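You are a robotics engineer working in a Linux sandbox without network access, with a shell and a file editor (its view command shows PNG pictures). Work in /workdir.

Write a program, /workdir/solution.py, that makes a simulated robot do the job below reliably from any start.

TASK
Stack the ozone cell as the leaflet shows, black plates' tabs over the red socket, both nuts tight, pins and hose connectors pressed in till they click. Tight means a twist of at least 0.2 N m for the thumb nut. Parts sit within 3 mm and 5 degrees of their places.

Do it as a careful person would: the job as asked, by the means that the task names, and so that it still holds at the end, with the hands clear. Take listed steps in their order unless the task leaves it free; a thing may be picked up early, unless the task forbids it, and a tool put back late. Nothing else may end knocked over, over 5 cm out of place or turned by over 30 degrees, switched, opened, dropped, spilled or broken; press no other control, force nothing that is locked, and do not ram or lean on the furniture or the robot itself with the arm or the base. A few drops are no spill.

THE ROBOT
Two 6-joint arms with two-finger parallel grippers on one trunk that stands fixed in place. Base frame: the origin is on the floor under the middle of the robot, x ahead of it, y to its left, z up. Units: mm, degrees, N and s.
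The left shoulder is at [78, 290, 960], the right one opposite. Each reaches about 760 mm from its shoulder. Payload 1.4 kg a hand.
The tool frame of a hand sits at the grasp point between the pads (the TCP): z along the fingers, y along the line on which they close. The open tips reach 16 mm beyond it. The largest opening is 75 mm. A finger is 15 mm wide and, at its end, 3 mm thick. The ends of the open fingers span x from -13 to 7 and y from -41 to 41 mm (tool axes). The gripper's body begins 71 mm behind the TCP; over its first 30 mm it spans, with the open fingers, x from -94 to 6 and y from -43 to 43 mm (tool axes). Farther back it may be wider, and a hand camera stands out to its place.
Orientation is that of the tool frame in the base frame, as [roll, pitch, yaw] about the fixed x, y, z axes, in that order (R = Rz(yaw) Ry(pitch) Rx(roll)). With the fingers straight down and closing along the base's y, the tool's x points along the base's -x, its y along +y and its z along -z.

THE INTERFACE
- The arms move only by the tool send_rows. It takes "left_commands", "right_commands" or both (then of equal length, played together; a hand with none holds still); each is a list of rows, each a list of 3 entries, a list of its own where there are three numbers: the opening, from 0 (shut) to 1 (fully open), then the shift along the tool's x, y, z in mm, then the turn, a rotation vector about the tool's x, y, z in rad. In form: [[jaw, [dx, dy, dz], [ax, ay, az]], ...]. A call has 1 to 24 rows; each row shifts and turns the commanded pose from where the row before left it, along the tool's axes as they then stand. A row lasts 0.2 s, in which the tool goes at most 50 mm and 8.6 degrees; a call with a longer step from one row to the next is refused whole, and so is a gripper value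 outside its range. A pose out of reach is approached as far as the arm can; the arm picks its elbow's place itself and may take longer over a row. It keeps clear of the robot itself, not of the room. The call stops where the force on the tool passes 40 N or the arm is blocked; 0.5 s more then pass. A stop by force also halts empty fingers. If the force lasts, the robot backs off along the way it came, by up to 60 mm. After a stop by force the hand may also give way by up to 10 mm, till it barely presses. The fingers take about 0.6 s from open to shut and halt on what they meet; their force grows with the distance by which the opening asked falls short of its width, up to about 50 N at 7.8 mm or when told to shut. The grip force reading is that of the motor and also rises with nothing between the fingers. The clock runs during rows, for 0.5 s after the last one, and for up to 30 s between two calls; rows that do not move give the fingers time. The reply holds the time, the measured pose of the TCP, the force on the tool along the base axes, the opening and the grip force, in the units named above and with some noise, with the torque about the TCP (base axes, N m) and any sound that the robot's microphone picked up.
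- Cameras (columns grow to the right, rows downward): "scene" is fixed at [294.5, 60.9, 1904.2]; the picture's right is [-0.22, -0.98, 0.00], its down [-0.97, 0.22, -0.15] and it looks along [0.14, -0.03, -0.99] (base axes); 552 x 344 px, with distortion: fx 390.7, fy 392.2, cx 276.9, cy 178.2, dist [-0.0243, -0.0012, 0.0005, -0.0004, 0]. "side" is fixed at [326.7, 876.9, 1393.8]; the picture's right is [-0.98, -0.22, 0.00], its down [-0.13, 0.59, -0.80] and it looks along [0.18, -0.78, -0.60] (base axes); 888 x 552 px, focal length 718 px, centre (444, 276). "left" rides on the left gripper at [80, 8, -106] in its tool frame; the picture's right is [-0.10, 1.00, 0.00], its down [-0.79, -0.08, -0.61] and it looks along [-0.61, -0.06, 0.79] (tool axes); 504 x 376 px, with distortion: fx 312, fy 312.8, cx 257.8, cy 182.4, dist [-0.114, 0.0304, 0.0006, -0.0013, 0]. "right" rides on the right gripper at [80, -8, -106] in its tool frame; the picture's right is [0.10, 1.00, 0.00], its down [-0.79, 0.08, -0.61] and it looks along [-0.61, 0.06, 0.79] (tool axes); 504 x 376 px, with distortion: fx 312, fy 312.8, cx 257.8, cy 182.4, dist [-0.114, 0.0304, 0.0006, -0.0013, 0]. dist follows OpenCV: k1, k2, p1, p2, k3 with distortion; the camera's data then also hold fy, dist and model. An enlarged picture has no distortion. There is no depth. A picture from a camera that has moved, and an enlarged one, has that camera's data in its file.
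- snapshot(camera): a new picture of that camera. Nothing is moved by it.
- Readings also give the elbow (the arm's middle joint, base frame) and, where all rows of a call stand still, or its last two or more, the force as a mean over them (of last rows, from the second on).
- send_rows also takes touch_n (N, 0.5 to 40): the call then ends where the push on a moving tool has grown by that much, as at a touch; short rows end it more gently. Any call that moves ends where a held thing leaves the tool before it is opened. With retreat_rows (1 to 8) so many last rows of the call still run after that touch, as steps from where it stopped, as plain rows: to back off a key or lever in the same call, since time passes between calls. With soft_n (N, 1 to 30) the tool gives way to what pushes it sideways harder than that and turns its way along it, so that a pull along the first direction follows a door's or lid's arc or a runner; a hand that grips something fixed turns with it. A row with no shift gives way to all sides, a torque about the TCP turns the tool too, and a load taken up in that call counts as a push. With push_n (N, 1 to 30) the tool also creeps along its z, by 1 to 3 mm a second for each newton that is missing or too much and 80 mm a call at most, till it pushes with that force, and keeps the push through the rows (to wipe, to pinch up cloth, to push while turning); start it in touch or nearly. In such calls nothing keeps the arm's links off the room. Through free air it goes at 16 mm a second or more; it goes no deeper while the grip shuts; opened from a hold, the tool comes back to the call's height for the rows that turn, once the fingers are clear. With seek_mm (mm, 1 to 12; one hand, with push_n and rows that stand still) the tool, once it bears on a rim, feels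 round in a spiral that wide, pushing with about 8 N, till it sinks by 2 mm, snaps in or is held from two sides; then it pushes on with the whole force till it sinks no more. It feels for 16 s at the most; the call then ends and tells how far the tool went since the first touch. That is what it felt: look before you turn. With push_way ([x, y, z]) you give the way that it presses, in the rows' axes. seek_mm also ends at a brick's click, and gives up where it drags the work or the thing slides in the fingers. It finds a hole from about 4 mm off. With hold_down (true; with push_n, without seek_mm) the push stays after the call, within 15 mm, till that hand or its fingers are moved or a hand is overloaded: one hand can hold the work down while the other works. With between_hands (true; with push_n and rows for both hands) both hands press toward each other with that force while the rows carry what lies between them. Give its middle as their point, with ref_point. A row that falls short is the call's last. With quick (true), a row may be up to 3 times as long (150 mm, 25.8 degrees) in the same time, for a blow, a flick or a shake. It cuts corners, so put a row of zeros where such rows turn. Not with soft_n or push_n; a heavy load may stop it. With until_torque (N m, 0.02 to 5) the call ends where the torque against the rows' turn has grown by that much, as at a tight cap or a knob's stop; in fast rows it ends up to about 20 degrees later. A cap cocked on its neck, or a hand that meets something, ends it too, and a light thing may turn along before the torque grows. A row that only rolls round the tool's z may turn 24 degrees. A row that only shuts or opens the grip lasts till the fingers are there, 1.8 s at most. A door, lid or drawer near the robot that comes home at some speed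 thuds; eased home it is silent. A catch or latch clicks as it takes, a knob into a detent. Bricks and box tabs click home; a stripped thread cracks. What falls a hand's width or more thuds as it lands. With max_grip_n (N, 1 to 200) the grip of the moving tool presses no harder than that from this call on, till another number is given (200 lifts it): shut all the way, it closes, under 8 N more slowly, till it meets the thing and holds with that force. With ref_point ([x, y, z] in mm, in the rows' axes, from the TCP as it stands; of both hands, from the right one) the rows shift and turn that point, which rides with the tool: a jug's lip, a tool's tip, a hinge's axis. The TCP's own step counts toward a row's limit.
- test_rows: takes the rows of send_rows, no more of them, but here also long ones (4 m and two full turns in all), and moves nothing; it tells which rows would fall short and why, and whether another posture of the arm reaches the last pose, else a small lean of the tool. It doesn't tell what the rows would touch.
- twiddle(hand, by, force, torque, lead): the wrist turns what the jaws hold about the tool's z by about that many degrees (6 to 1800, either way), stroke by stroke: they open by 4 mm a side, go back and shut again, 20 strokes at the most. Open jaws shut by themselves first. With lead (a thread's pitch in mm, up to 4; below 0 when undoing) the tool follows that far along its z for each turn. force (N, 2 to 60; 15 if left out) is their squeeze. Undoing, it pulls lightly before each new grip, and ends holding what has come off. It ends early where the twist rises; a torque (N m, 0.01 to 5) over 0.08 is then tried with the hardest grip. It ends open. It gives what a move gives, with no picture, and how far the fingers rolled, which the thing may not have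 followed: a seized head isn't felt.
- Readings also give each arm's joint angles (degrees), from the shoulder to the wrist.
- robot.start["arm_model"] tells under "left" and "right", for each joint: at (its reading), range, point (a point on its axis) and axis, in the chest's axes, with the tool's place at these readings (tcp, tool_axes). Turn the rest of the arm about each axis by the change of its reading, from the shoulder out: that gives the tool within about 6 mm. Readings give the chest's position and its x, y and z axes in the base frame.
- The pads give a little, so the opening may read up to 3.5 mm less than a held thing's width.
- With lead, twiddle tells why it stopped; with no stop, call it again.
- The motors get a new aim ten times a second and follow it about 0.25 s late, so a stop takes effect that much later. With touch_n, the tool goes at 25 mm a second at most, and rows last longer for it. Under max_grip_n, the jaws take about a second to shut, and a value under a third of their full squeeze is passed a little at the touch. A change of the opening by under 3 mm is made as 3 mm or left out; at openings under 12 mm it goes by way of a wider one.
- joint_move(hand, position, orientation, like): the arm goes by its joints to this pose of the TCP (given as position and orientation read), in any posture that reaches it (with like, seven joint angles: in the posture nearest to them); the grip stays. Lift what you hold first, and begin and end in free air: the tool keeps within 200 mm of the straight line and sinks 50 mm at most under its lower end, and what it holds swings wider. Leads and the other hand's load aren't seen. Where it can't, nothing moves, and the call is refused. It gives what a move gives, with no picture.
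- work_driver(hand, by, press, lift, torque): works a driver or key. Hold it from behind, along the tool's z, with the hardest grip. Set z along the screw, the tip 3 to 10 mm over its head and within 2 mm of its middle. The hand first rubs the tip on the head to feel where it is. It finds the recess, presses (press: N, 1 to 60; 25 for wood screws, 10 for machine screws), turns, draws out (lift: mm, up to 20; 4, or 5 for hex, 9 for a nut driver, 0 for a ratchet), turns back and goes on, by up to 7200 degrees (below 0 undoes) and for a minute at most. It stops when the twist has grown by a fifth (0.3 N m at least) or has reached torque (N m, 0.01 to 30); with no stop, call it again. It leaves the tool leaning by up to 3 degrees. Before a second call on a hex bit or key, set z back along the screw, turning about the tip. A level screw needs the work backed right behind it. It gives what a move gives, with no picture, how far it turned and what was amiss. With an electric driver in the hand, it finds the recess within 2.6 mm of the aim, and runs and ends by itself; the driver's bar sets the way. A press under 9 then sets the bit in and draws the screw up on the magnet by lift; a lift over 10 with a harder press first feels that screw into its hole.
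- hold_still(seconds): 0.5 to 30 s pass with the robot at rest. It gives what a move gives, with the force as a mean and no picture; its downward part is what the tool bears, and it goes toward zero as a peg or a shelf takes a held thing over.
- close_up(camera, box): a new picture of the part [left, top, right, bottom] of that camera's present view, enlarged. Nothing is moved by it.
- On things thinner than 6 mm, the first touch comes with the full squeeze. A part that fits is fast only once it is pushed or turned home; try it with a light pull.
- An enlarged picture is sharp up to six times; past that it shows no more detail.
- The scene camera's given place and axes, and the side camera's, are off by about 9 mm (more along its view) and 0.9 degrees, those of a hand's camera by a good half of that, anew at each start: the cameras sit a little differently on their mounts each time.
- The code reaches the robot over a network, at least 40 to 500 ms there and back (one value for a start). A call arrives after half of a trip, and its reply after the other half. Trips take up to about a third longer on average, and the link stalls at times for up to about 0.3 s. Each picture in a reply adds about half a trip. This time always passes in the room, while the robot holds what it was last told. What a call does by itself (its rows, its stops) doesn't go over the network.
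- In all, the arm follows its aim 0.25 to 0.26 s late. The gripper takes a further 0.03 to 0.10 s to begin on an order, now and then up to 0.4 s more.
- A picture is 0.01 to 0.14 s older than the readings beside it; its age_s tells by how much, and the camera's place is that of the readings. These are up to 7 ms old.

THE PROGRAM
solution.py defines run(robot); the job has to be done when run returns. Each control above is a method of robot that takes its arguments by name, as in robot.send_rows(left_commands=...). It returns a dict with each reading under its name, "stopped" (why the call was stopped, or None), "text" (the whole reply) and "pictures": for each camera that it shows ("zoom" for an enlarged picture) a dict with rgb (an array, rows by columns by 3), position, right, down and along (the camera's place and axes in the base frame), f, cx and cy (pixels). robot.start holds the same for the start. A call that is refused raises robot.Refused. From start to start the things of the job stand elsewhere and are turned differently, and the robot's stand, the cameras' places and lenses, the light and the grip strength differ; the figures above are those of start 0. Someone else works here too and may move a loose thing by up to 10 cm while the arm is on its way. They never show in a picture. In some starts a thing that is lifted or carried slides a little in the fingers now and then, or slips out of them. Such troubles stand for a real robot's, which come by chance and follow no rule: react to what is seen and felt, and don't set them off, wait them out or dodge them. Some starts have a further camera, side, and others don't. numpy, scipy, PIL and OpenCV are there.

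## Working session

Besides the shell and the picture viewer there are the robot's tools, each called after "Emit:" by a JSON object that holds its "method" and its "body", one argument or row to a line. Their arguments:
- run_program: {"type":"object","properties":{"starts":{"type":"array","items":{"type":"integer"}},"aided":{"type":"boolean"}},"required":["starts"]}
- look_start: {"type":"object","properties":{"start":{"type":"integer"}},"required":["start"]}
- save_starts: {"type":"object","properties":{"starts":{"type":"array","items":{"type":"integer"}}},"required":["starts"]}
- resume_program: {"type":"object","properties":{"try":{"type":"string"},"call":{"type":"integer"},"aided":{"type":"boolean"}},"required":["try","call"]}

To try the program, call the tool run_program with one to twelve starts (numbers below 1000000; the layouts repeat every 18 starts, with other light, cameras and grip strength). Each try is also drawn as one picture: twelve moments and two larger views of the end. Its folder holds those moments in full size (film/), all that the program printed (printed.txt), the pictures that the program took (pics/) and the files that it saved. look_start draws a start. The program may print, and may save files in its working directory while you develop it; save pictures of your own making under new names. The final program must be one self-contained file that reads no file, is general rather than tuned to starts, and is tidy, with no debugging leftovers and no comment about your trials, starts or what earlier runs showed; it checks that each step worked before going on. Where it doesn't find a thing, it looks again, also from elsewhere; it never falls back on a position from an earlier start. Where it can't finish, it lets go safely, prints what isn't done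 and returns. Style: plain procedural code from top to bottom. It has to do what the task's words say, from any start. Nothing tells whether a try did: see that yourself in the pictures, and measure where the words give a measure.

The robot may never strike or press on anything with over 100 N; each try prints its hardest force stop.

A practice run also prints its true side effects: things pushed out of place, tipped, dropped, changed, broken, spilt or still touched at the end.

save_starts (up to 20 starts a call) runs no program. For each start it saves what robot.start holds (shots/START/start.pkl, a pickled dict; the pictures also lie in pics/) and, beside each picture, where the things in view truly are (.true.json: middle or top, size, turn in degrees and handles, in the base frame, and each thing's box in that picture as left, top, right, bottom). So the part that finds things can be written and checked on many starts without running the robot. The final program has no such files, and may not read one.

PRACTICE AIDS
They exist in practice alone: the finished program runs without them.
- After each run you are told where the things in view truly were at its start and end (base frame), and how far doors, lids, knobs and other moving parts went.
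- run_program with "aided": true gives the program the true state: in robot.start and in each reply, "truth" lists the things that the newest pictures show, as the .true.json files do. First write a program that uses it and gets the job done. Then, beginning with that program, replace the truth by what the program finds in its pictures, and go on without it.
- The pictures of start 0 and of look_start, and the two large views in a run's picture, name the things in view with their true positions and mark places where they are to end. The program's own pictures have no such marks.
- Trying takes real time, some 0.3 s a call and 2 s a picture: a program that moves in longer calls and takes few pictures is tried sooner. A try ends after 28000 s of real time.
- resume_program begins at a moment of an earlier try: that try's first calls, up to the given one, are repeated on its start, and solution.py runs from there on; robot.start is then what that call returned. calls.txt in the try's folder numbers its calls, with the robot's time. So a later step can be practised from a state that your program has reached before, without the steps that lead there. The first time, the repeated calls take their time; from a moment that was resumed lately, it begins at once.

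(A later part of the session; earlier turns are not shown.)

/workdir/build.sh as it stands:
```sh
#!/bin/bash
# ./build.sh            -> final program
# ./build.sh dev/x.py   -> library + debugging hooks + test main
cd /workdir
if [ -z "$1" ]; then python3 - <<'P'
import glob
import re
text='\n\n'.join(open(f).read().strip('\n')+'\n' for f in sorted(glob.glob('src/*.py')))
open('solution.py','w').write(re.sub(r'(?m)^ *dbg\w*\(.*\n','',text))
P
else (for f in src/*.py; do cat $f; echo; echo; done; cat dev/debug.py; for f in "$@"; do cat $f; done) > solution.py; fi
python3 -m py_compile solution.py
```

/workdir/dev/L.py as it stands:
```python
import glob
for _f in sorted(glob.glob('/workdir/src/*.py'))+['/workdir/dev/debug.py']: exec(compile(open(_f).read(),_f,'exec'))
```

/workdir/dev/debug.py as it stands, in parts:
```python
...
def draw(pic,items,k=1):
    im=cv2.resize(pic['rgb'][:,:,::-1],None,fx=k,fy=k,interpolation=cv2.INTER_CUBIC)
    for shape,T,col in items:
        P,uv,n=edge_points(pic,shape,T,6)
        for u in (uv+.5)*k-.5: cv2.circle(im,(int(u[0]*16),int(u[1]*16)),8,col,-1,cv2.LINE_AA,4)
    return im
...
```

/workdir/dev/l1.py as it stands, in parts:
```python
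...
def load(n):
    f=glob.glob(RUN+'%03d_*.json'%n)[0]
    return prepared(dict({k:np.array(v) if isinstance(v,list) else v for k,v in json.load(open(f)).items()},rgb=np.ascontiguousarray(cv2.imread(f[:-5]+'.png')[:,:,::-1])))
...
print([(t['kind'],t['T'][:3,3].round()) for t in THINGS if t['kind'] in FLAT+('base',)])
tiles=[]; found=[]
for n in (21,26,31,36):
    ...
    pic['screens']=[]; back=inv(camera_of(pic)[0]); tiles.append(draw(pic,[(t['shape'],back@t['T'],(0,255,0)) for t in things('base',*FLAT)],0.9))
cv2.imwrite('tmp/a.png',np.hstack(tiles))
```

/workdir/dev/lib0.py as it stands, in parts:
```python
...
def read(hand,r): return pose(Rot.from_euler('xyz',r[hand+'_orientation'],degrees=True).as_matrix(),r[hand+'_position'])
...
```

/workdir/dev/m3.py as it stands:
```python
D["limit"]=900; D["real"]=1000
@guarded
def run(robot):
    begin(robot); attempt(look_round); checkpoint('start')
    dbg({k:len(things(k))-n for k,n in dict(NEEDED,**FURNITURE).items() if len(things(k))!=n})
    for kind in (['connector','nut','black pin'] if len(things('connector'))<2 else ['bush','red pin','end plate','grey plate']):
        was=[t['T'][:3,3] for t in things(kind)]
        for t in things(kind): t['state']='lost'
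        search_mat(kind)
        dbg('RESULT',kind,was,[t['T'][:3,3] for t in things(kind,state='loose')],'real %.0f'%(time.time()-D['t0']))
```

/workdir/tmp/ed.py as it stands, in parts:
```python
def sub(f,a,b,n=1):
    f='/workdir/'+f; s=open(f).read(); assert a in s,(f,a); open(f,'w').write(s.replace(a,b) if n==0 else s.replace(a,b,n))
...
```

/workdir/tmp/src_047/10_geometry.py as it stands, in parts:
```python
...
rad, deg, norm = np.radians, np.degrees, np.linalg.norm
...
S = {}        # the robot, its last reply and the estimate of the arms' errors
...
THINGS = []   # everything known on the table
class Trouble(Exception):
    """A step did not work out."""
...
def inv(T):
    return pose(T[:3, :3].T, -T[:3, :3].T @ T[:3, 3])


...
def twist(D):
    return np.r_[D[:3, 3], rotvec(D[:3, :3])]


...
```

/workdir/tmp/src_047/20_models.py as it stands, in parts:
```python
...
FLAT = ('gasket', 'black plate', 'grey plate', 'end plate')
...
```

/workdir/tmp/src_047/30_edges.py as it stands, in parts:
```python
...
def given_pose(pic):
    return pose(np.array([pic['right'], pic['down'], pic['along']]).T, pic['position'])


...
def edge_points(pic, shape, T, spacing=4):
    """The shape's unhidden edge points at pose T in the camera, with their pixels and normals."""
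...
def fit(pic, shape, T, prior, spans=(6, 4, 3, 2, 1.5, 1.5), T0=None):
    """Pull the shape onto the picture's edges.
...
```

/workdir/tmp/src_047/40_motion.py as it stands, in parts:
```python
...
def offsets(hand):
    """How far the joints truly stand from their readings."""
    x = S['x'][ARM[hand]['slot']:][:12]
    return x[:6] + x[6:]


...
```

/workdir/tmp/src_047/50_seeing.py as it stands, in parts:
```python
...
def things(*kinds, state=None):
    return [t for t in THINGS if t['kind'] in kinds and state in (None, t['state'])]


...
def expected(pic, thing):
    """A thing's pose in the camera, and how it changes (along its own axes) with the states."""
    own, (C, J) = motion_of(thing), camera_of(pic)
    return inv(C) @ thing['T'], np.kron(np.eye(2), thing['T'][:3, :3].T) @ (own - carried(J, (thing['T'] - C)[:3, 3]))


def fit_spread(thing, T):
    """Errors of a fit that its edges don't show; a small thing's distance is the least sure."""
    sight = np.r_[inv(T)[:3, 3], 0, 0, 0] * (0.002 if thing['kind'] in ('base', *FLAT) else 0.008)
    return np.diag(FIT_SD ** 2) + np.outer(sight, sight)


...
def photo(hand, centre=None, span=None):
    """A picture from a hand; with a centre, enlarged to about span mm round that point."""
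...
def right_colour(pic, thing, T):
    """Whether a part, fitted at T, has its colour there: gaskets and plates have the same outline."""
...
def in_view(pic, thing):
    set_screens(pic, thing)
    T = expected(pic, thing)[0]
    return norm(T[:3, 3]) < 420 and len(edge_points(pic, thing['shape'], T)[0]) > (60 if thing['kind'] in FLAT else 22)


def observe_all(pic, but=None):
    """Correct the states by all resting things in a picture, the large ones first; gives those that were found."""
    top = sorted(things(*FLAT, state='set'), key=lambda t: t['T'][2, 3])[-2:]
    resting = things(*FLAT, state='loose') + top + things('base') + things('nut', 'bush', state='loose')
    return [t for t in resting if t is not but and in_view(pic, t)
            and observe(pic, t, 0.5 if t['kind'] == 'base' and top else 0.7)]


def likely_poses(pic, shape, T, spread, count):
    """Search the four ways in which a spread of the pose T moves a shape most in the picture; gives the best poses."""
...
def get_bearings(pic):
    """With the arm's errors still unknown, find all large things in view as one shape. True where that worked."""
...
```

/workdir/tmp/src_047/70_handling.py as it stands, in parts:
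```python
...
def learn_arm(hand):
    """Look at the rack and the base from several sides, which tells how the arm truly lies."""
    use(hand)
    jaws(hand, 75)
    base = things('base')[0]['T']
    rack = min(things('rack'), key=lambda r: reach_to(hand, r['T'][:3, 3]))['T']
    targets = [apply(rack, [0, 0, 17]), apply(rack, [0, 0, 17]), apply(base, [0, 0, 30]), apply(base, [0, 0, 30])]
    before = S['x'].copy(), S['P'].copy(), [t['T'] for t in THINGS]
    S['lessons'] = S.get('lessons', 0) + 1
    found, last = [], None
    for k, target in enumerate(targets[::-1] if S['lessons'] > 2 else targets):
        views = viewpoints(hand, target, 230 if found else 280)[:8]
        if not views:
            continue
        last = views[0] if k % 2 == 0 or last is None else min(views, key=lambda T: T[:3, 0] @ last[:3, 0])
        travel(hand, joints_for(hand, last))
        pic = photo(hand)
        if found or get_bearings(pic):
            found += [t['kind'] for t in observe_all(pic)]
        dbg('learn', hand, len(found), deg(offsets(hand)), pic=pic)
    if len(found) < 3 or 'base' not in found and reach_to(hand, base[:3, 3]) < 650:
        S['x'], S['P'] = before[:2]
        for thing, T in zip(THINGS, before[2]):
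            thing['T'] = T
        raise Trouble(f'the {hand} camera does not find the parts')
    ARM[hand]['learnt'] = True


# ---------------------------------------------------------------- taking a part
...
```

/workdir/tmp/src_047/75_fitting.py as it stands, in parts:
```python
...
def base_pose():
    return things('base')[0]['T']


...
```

```bash
cd /workdir && cat > dev/l2.py <<'EOF'
exec(open('/workdir/dev/l1.py').read().split("tiles=[]; found")[0])
tiles=[]
for n in (21,26,31,36):
    p=load(n); T=given_pose(p)@inv(given); reading=lambda h:T; call_camera=lambda *a,**k:p
    pic=photo('left')
    group = [t for t in things('base', *FLAT, state='loose') if in_view(pic, t)]
    lead = max(group, key=lambda t: len(edge_points(pic, t['shape'], expected(pic, t)[0])[0]))
    shape = [('part', t['shape'], inv(lead['T']) @ t['T']) for t in group]
    T0, J = expected(pic, lead); spread = J @ S['P'] @ J.T + fit_spread(lead, T0); pic['screens'] = []; fits=[]
    for U in likely_poses(pic, shape, T0, spread, 8):
        U, share, count, _ = fit(pic, shape, U, np.linalg.inv(spread), spans=(10, 8, 6, 4, 3, 2), T0=T0); m=twist(inv(T0)@U)
        ok=all(right_colour(pic, t, U @ part[2]) for t, part in zip(group, shape) if t['kind'] in FLAT)
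        fits.append((share**2*count*ok,U,'%.2f/%d/%.0f%s'%(share,count,m@np.linalg.solve(spread,m),'' if ok else 'x')))
    print(n,lead['kind'],len(group),[f[2] for f in fits])
    U=max(fits,key=lambda f:f[0])[1]; tiles.append(draw(pic,[(shape,T0,(0,0,255)),(shape,U,(0,255,0))],0.9))
cv2.imwrite('tmp/a.png',np.hstack(tiles))
EOF
python3 dev/l2.py
```

```text
[('base', array([525.,  47., 744.])), ('gasket', array([ 378., -218.,  757.])), ('gasket', array([ 459., -218.,  757.])), ('gasket', array([422., 322., 757.])), ('gasket', array([688., -21., 757.])), ('gasket', array([503., 322., 757.])), ('black plate', array([ 622., -218.,  757.])), ('black plate', array([583., 320., 757.])), ('grey plate', array([ 541., -219.,  757.])), ('grey plate', array([663., 320., 757.])), ('end plate', array([638., 146., 740.]))]
21 gasket 4 ['0.37/1001/18', '0.28/1007/14x', '0.26/1079/8', '0.23/1001/5x', '0.20/1006/15x', '0.21/946/14x', '0.22/932/14x', '0.36/919/30x']
26 gasket 4 ['0.46/878/24', '0.35/961/12', '0.15/982/11x', '0.18/890/9', '0.26/954/5x', '0.18/871/10x', '0.25/1010/9', '0.23/844/16x']
31 end plate 3 ['0.57/705/23', '0.36/763/11x', '0.22/831/9x', '0.31/835/9x', '0.23/711/13', '0.37/782/15', '0.23/859/7x', '0.27/795/12x']
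36 end plate 4 ['0.34/919/8', '0.29/945/7x', '0.26/902/11x', '0.29/897/11x', '0.30/921/9', '0.19/915/4x', '0.25/951/8x', '0.20/918/3x']
```

View /workdir/tmp/a.png

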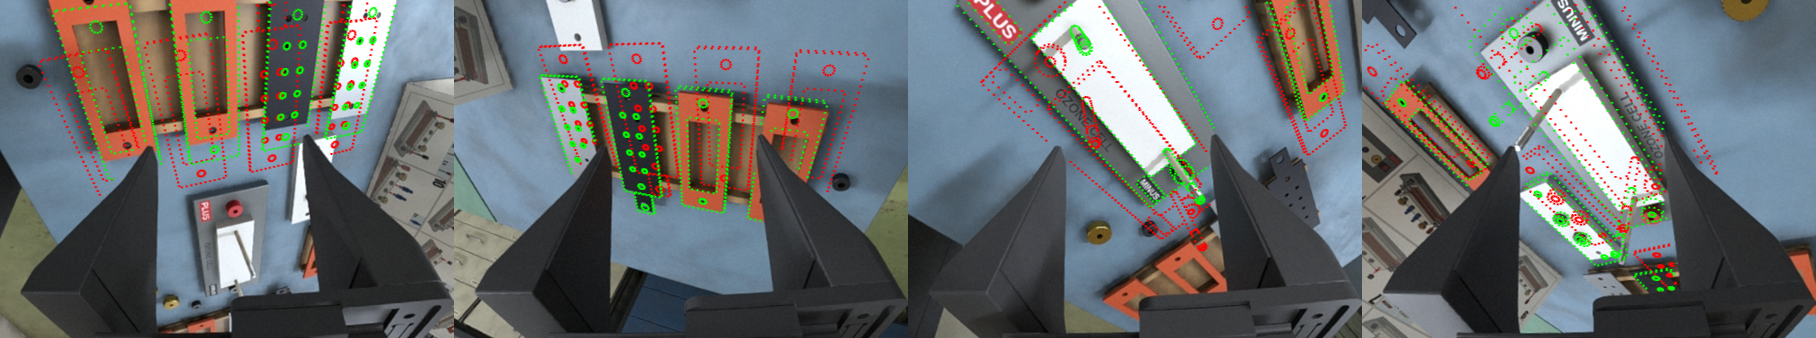

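```bash
cd /workdir && cat > dev/l3.py <<'EOF'
exec(open('/workdir/dev/l1.py').read().split("tiles=[]; found")[0])
import copy
keep=copy.deepcopy((S['x'],S['P'],[t['T'] for t in THINGS]))
for k in (0,1,3):
 for order in ((21,26,31,36),(31,36,21,26)):
  S['x'],S['P']=keep[0].copy(),keep[1].copy()
  for t,T in zip(THINGS,keep[2]): t['T']=T
  S['P']+=k*S['P'][:,:6]@np.linalg.solve(S['P'][:6,:6],S['P'][:6])
  found=[]; out=[]
  for n in order:
    p=load(n); T=given_pose(p)@inv(given); reading=lambda h:T; call_camera=lambda *a,**k:p
    pic=photo('left'); ok=bool(found) or get_bearings(pic)
    new=[t['kind'] for t in observe_all(pic)] if ok else []; found+=new; out.append(len(new))
  print(k,order,out,'base' in found,deg(offsets('left')).round(1),base_pose()[:3,3].round(),S['x'][:3].round(),deg(S['x'][3:6]).round(1))
EOF
python3 dev/l3.py | tail -6
```

```text
0 (21, 26, 31, 36) [0, 1, 1, 2] False [-0.2  0.8 -0.8 -2.8  1.4 -2.1] [537.  62. 744.] [ 8. 16. -0.] [ 0.1 -0.2 -0.9]
0 (31, 36, 21, 26) [0, 0, 0, 1] False [-0.4 -0.3 -0.3 -0.1  4.  -3.4] [535.  60. 744.] [ 8. 13. -0.] [ 0.1 -0.1 -0.5]
1 (21, 26, 31, 36) [0, 1, 3, 3] True [-0.9  0.2 -1.  -1.3 -0.1 -2.8] [541.  71. 743.] [ 6. 24. -1.] [ 0.1 -0.5 -0.9]
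1 (31, 36, 21, 26) [0, 0, 0, 1] False [-0.3 -0.3 -0.3 -0.9  3.1 -2.9] [540.  68. 744.] [11. 20. -0.] [ 0.2 -0.2 -0.7]
3 (21, 26, 31, 36) [5, 4, 5, 3] True [-0.9 -0.2 -0.1 -1.5 -0.7 -3.5] [545.  81. 744.] [-0. 21.  2.] [ 0.7 -1.  -0.4]
3 (31, 36, 21, 26) [0, 0, 6, 4] False [-0.3 -0.2 -0.3 -1.1  0.3 -2. ] [541.  82. 744.] [ 4. 24.  2.] [ 0.8 -0.6 -1.2]
```

```bash
cd /workdir && cat > tmp/e.py <<'EOF'
import sys; sys.path.insert(0,'tmp')
from ed import *
sub('src/70_handling.py','''            thing['T'] = T
        raise Trouble(f'the {hand} camera does not find the parts')
''','''            thing['T'] = T
        # The overhead camera may be farther off than usual, and with it all that it has shown.
        S['P'] += 2 * S['P'][:, :6] @ np.linalg.solve(S['P'][:6, :6], S['P'][:6])
        raise Trouble(f'the {hand} camera does not find the parts')
''')
EOF
python3 tmp/e.py; ./build.sh dev/m3.py
```

```text
(no output)
```

Emit:
{"method": "run_program", "body": {
  "starts": [116,108,109]
}}

```text
start 116: the program ran to its end; ended at 573 s after 243 calls; force stops 0; side effects: none; picture: runs/050_start116/film.png
truly, at the start (base frame, mm): cell gasket middle [309.0, 365.0, 759.0], turned -89.0 degrees; anode plate middle [474.0, 385.0, 758.0], turned -89.0 degrees; cell gasket middle [392.0, 367.0, 759.0], turned -89.0 degrees; cathode plate middle [557.0, 386.0, 758.0], turned -89.0 degrees; cell gasket middle [279.0, -182.0, 759.0], turned -93.0 degrees; anode plate middle [529.0, -177.0, 758.0], turned -93.0 degrees; cell gasket middle [362.0, -186.0, 759.0], turned -93.0 degrees; cathode plate middle [446.0, -173.0, 758.0], turned -93.0 degrees; cell gasket middle [588.0, 16.0, 759.0], turned -93.0 degrees; end plate middle [594.0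, 186.0, 749.0], turned -84.0 degrees; spacer bush middle [328.0, 503.0, 745.0], turned -144.0 degrees; spacer bush middle [274.0, 104.0, 745.0], turned 89.0 degrees; thumb nut middle [331.0, 90.0, 748.0], turned -108.0 degrees; hose connector middle [548.0, -385.0, 748.0], turned 174.0 degrees; red terminal pin middle [433.0, -315.0, 787.0], turned 178.0 degrees; thumb nut middle [367.0, -12.0, 748.0], turned 16.0 degrees
truly, at the end (base frame, mm): cell gasket middle [309.0, 365.0, 759.0], turned -89.0 degrees; anode plate middle [474.0, 385.0, 758.0], turned -89.0 degrees; cell gasket middle [392.0, 367.0, 759.0], turned -89.0 degrees; cathode plate middle [557.0, 386.0, 758.0], turned -89.0 degrees; cell gasket middle [279.0, -182.0, 759.0], turned -93.0 degrees; anode plate middle [529.0, -177.0, 758.0], turned -93.0 degrees; cell gasket middle [362.0, -186.0, 759.0], turned -93.0 degrees; cathode plate middle [446.0, -173.0, 758.0], turned -93.0 degrees; cell gasket middle [588.0, 16.0, 759.0], turned -93.0 degrees; end plate middle [594.0, 186.0, 749.0], turned -84.0 degrees; spacer bush middle [328.0, 503.0, 745.0], turned -144.0 degrees; spacer bush middle [274.0, 104.0, 745.0], turned 89.0 degrees; thumb nut middle [331.0, 90.0, 748.0], turned -108.0 degrees; hose connector middle [548.0, -385.0, 748.0], turned 174.0 degrees; red terminal pin middle [433.0, -315.0, 787.0], turned 178.0 degrees; thumb nut middle [367.0, -12.0, 748.0], turned 16.0 degrees

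start 108: the program ran to its end; ended at 565 s after 244 calls; force stops 0; side effects: none; picture: runs/050_start108/film.png
truly, at the start (base frame, mm): cell gasket middle [444.0, 368.0, 759.0], turned -89.0 degrees; anode plate middle [610.0, 387.0, 758.0], turned -89.0 degrees; cell gasket middle [527.0, 369.0, 759.0], turned -89.0 degrees; cathode plate middle [693.0, 388.0, 758.0], turned -89.0 degrees; cell gasket middle [400.0, -180.0, 759.0], turned -90.0 degrees; anode plate middle [649.0, -163.0, 758.0], turned -90.0 degrees; cell gasket middle [483.0, -180.0, 759.0], turned -90.0 degrees; cathode plate middle [566.0, -163.0, 758.0], turned -90.0 degrees; cell gasket middle [717.0, 22.0, 759.0], turned -90.0 degrees; end plate middle [667.0, 190.0, 749.0], turned 94.0 degrees; spacer bush middle [481.0, -63.0, 745.0], turned 43.0 degrees; spacer bush middle [380.0, 376.0, 745.0], turned -109.0 degrees; thumb nut middle [440.0, -18.0, 748.0], turned 90.0 degrees; hose connector middle [364.0, -434.0, 748.0], turned -147.0 degrees; red terminal pin middle [471.0, -353.0, 787.0], turned -158.0 degrees; thumb nut middle [413.0, 33.0, 748.0], turned 88.0 degrees
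truly, at the end (base frame, mm): cell gasket middle [444.0, 368.0, 759.0], turned -89.0 degrees; anode plate middle [610.0, 387.0, 758.0], turned -89.0 degrees; cell gasket middle [527.0, 369.0, 759.0], turned -89.0 degrees; cathode plate middle [693.0, 388.0, 758.0], turned -89.0 degrees; cell gasket middle [400.0, -180.0, 759.0], turned -90.0 degrees; anode plate middle [649.0, -163.0, 758.0], turned -90.0 degrees; cell gasket middle [483.0, -180.0, 759.0], turned -90.0 degrees; cathode plate middle [566.0, -163.0, 758.0], turned -90.0 degrees; cell gasket middle [717.0, 22.0, 759.0], turned -90.0 degrees; end plate middle [667.0, 190.0, 749.0], turned 94.0 degrees; spacer bush middle [481.0, -63.0, 745.0], turned 43.0 degrees; spacer bush middle [380.0, 376.0, 745.0], turned -109.0 degrees; thumb nut middle [440.0, -18.0, 748.0], turned 90.0 degrees; hose connector middle [364.0, -434.0, 748.0], turned -147.0 degrees; red terminal pin middle [471.0, -353.0, 787.0], turned -158.0 degrees; thumb nut middle [413.0, 33.0, 748.0], turned 88.0 degrees
Trying again: the left camera does not find the parts

start 109: the program ran to its end; ended at 102 s after 52 calls; force stops 0; side effects: none; picture: runs/050_start109/film.png
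truly, at the start (base frame, mm): cell gasket middle [73.0, 570.0, 759.0], turned -43.0 degrees; anode plate middle [175.0, 702.0, 758.0], turned -43.0 degrees; cell gasket middle [130.0, 631.0, 759.0], turned -43.0 degrees; cathode plate middle [232.0, 763.0, 758.0], turned -43.0 degrees; cell gasket middle [469.0, 103.0, 759.0], turned -45.0 degrees; anode plate middle [632.0, 292.0, 758.0], turned -45.0 degrees; cell gasket middle [527.0, 162.0, 759.0], turned -45.0 degrees; cathode plate middle [574.0, 233.0, 758.0], turned -45.0 degrees; cell gasket middle [507.0, 428.0, 759.0], turned -49.0 degrees; end plate middle [380.0, 576.0, 749.0], turned -32.0 degrees; spacer bush middle [401.0, 212.0, 745.0], turned -82.0 degrees; spacer bush middle [196.0, 487.0, 745.0], turned 144.0 degrees; thumb nut middle [225.0, 369.0, 748.0], turned -77.0 degrees; hose connector middle [641.0, 230.0, 756.0], turned 124.0 degrees; red terminal pin middle [687.0, 117.0, 787.0], turned -134.0 degrees; thumb nut middle [282.0, 339.0, 748.0], turned -20.0 degrees
truly, at the end (base frame, mm): cell gasket middle [73.0, 570.0, 759.0], turned -43.0 degrees; anode plate middle [175.0, 702.0, 758.0], turned -43.0 degrees; cell gasket middle [130.0, 631.0, 759.0], turned -43.0 degrees; cathode plate middle [232.0, 763.0, 758.0], turned -43.0 degrees; cell gasket middle [469.0, 103.0, 759.0], turned -45.0 degrees; anode plate middle [632.0, 292.0, 758.0], turned -45.0 degrees; cell gasket middle [527.0, 162.0, 759.0], turned -45.0 degrees; cathode plate middle [574.0, 233.0, 758.0], turned -45.0 degrees; cell gasket middle [507.0, 428.0, 759.0], turned -49.0 degrees; end plate middle [380.0, 576.0, 749.0], turned -32.0 degrees; spacer bush middle [401.0, 212.0, 745.0], turned -82.0 degrees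; spacer bush middle [196.0, 487.0, 745.0], turned 144.0 degrees; thumb nut middle [225.0, 369.0, 748.0], turned -77.0 degrees; hose connector middle [641.0, 230.0, 756.0], turned 124.0 degrees; red terminal pin middle [687.0, 117.0, 787.0], turned -134.0 degrees; thumb nut middle [282.0, 339.0, 748.0], turned -20.0 degrees
EXC
```

```bash
cd /workdir; for s in 116 108 109; do echo == $s; grep -v " learn \| aim " runs/048_start$s/log.txt | awk '/ sweep /&&/\(\) </{n++;next}{if(n)print "  ("n" empty views)";n=0;print}' | cut -c1-200; done
```

```text
== 116
== 108
== 109grep: runs/048_start116/log.txt: No such file or directory
grep: runs/048_start108/log.txt: No such file or directory
grep: runs/048_start109/log.txt: No such file or directory
```

```bash
cd /workdir; ls runs | tail -5; grep -n -A12 EXC runs/050_start109/log.txt | cut -c1-250 | head -40; for s in 116 108 109; do echo == $s; grep -v " learn \| aim " runs/050_start$s/log.txt | awk '/ sweep /&&/\(\) </{n++;next}{if(n)print "  ("n" empty views)";n=0;print}' | cut -c1-200 | tail -40; done
```

```text
047_start118
047_start119
050_start108
050_start109
050_start116
11:52 EXC n search_mat(kind) ~~~~~~~~~~^^^^^^ File "solution.py", line 1448, in search_mat take_up([dict(pic, screens=[])], {kind: NEEDED[kind]}) ~~~~~~~^^^^^^^^^^^^^^^^^^^^^^^^^^^^^^^^^^^^^^^^^^^^^^^ File "solution.py", line 1399, in take_up found +
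12-52 CK exc clock 101.9 real 128
== 116
68 CK start clock 137.8 real 157
68 {'connector': -2}
  (19 empty views)
155 sweep connector right [440. -160. 740.] ([561.6 -390. 748. ]) <p155>
160 inspect connector (0.46 0.31 0.47 0.22 0.23 0.14) [562.1 -393. 747.6] [-1. 0.1 0.1] <p160>
160 RESULT connector () ([562.1 -393. 747.6]) real 455
  (6 empty views)
190 sweep nut left [280. 320. 740.] ([319.6 90.2 740. ]) <p190>
195 inspect nut (0.83 0.76 0.31) [320.8 87. 740.1] [0. 0. 1.] <p195>
195 RESULT nut ([356.5 -16.4 740. ] [320.3 86.5 740.2]) ([320.8 87. 740.1]) real 557
200 sweep black pin left [280. 640. 740.] ([441.1 417.9 748. ]) <p200>
205 inspect black pin (0.20 0.05) [441.3 418.2 748. ] [-0.9 0.4 -0. ] <p205>
  (3 empty views)
221 sweep black pin left [440. 480. 740.] ([415.9 428.4 743.2]) <p221>
226 inspect black pin (0.00 -0.06) [415.9 428.3 743.2] [-1. 0.2 0.1] <p226>
230 sweep black pin left [600. 480. 740.] ([417.9 395.6 778.2]) <p230>
235 inspect black pin (0.22 0.23) [417.9 395.6 778.2] [-0.1 1. 0.1] <p235>
  (1 empty views)
243 sweep black pin left [440. 320. 740.] ([773.3 113.6 743.2]) <p243>
243 RESULT black pin ([480.6 -312.8 746. ]) ([773.3 113.6 743.2]) real 682
== 108
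29 TROUBLE the left camera does not find the parts 
76 CK start clock 153.6 real 188
76 {}
  (3 empty views)
95 sweep bush left [440. 480. 740.] ([672.9 188.1 740. ]) <p095>
95 RESULT bush ([479.5 -66.5 740. ] [382. 366.8 740. ]) ([672.9 188.1 740. ]) real 260
99 sweep red pin left [440. 640. 740.] ([537.6 442.9 742.9]) <p099>
104 inspect red pin (0.09 0.13) [538.1 442.7 742.9] [-0.9 -0.4 0.2] <p104>
  (9 empty views)
144 sweep red pin left [600. 160. 740.] ([525.2 281. 743.2]) <p144>
149 inspect red pin (0.07 -0.04) [525.3 281.1 743.2] [-1. 0.2 0.1] <p149>
153 sweep red pin left [760. 160. 740.] ([695.3 138.6 746. ]) <p153>
158 inspect red pin (0.12 0.13) [695.6 138.9 746. ] [-0. -0. 1.] <p158>
  (3 empty views)
177 sweep red pin right [440. -160. 740.] ([463.1 -332.8 746. ]) <p177>
182 inspect red pin (0.88 0.80) [467.1 -350.5 746. ] [0. -0. 1.] <p182>
182 RESULT red pin ([469. -353. 746.]) ([467.1 -350.5 746. ]) real 518
  (8 empty views)
220 sweep end plate left [760. 320. 740.] ([665.3 186.3 740. ]) <p220>
220 RESULT end plate ([664.9 187.4 740.3]) ([665.3 186.3 740. ]) real 651
  (4 empty views)
240 sweep grey plate left [600. 480. 740.] ([694.1 366.6 757. ]) <p240>
244 inspect grey plate (0.37 0.80 0.64 0.65 0.66 0.67 0.65 0.67 0.27 0.73 0.67 0.37) [694. 366.5 756.9] [0. 0. 1.] <p244>
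244 RESULT grey plate ([562.1 -179. 757.2] [692.6 365.9 757.3]) ([694. 366.5 756.9]) real 729
== 109
44 CK start clock 84.2 real 108
44 {}
52 EXC n search_mat(kind) ~~~~~~~~~~^^^^^^ File "solution.py", line 1448, in search_mat take_up([dict(pic, screens=[])], {kind: NEEDED[kind]}) ~~~~~~~^^^^^^^^^^^^^^^^^^^^^^^^^^^^^^^^^^^^^^^^^^^^^^^ Fi
52 CK exc clock 101.9 real 128
```

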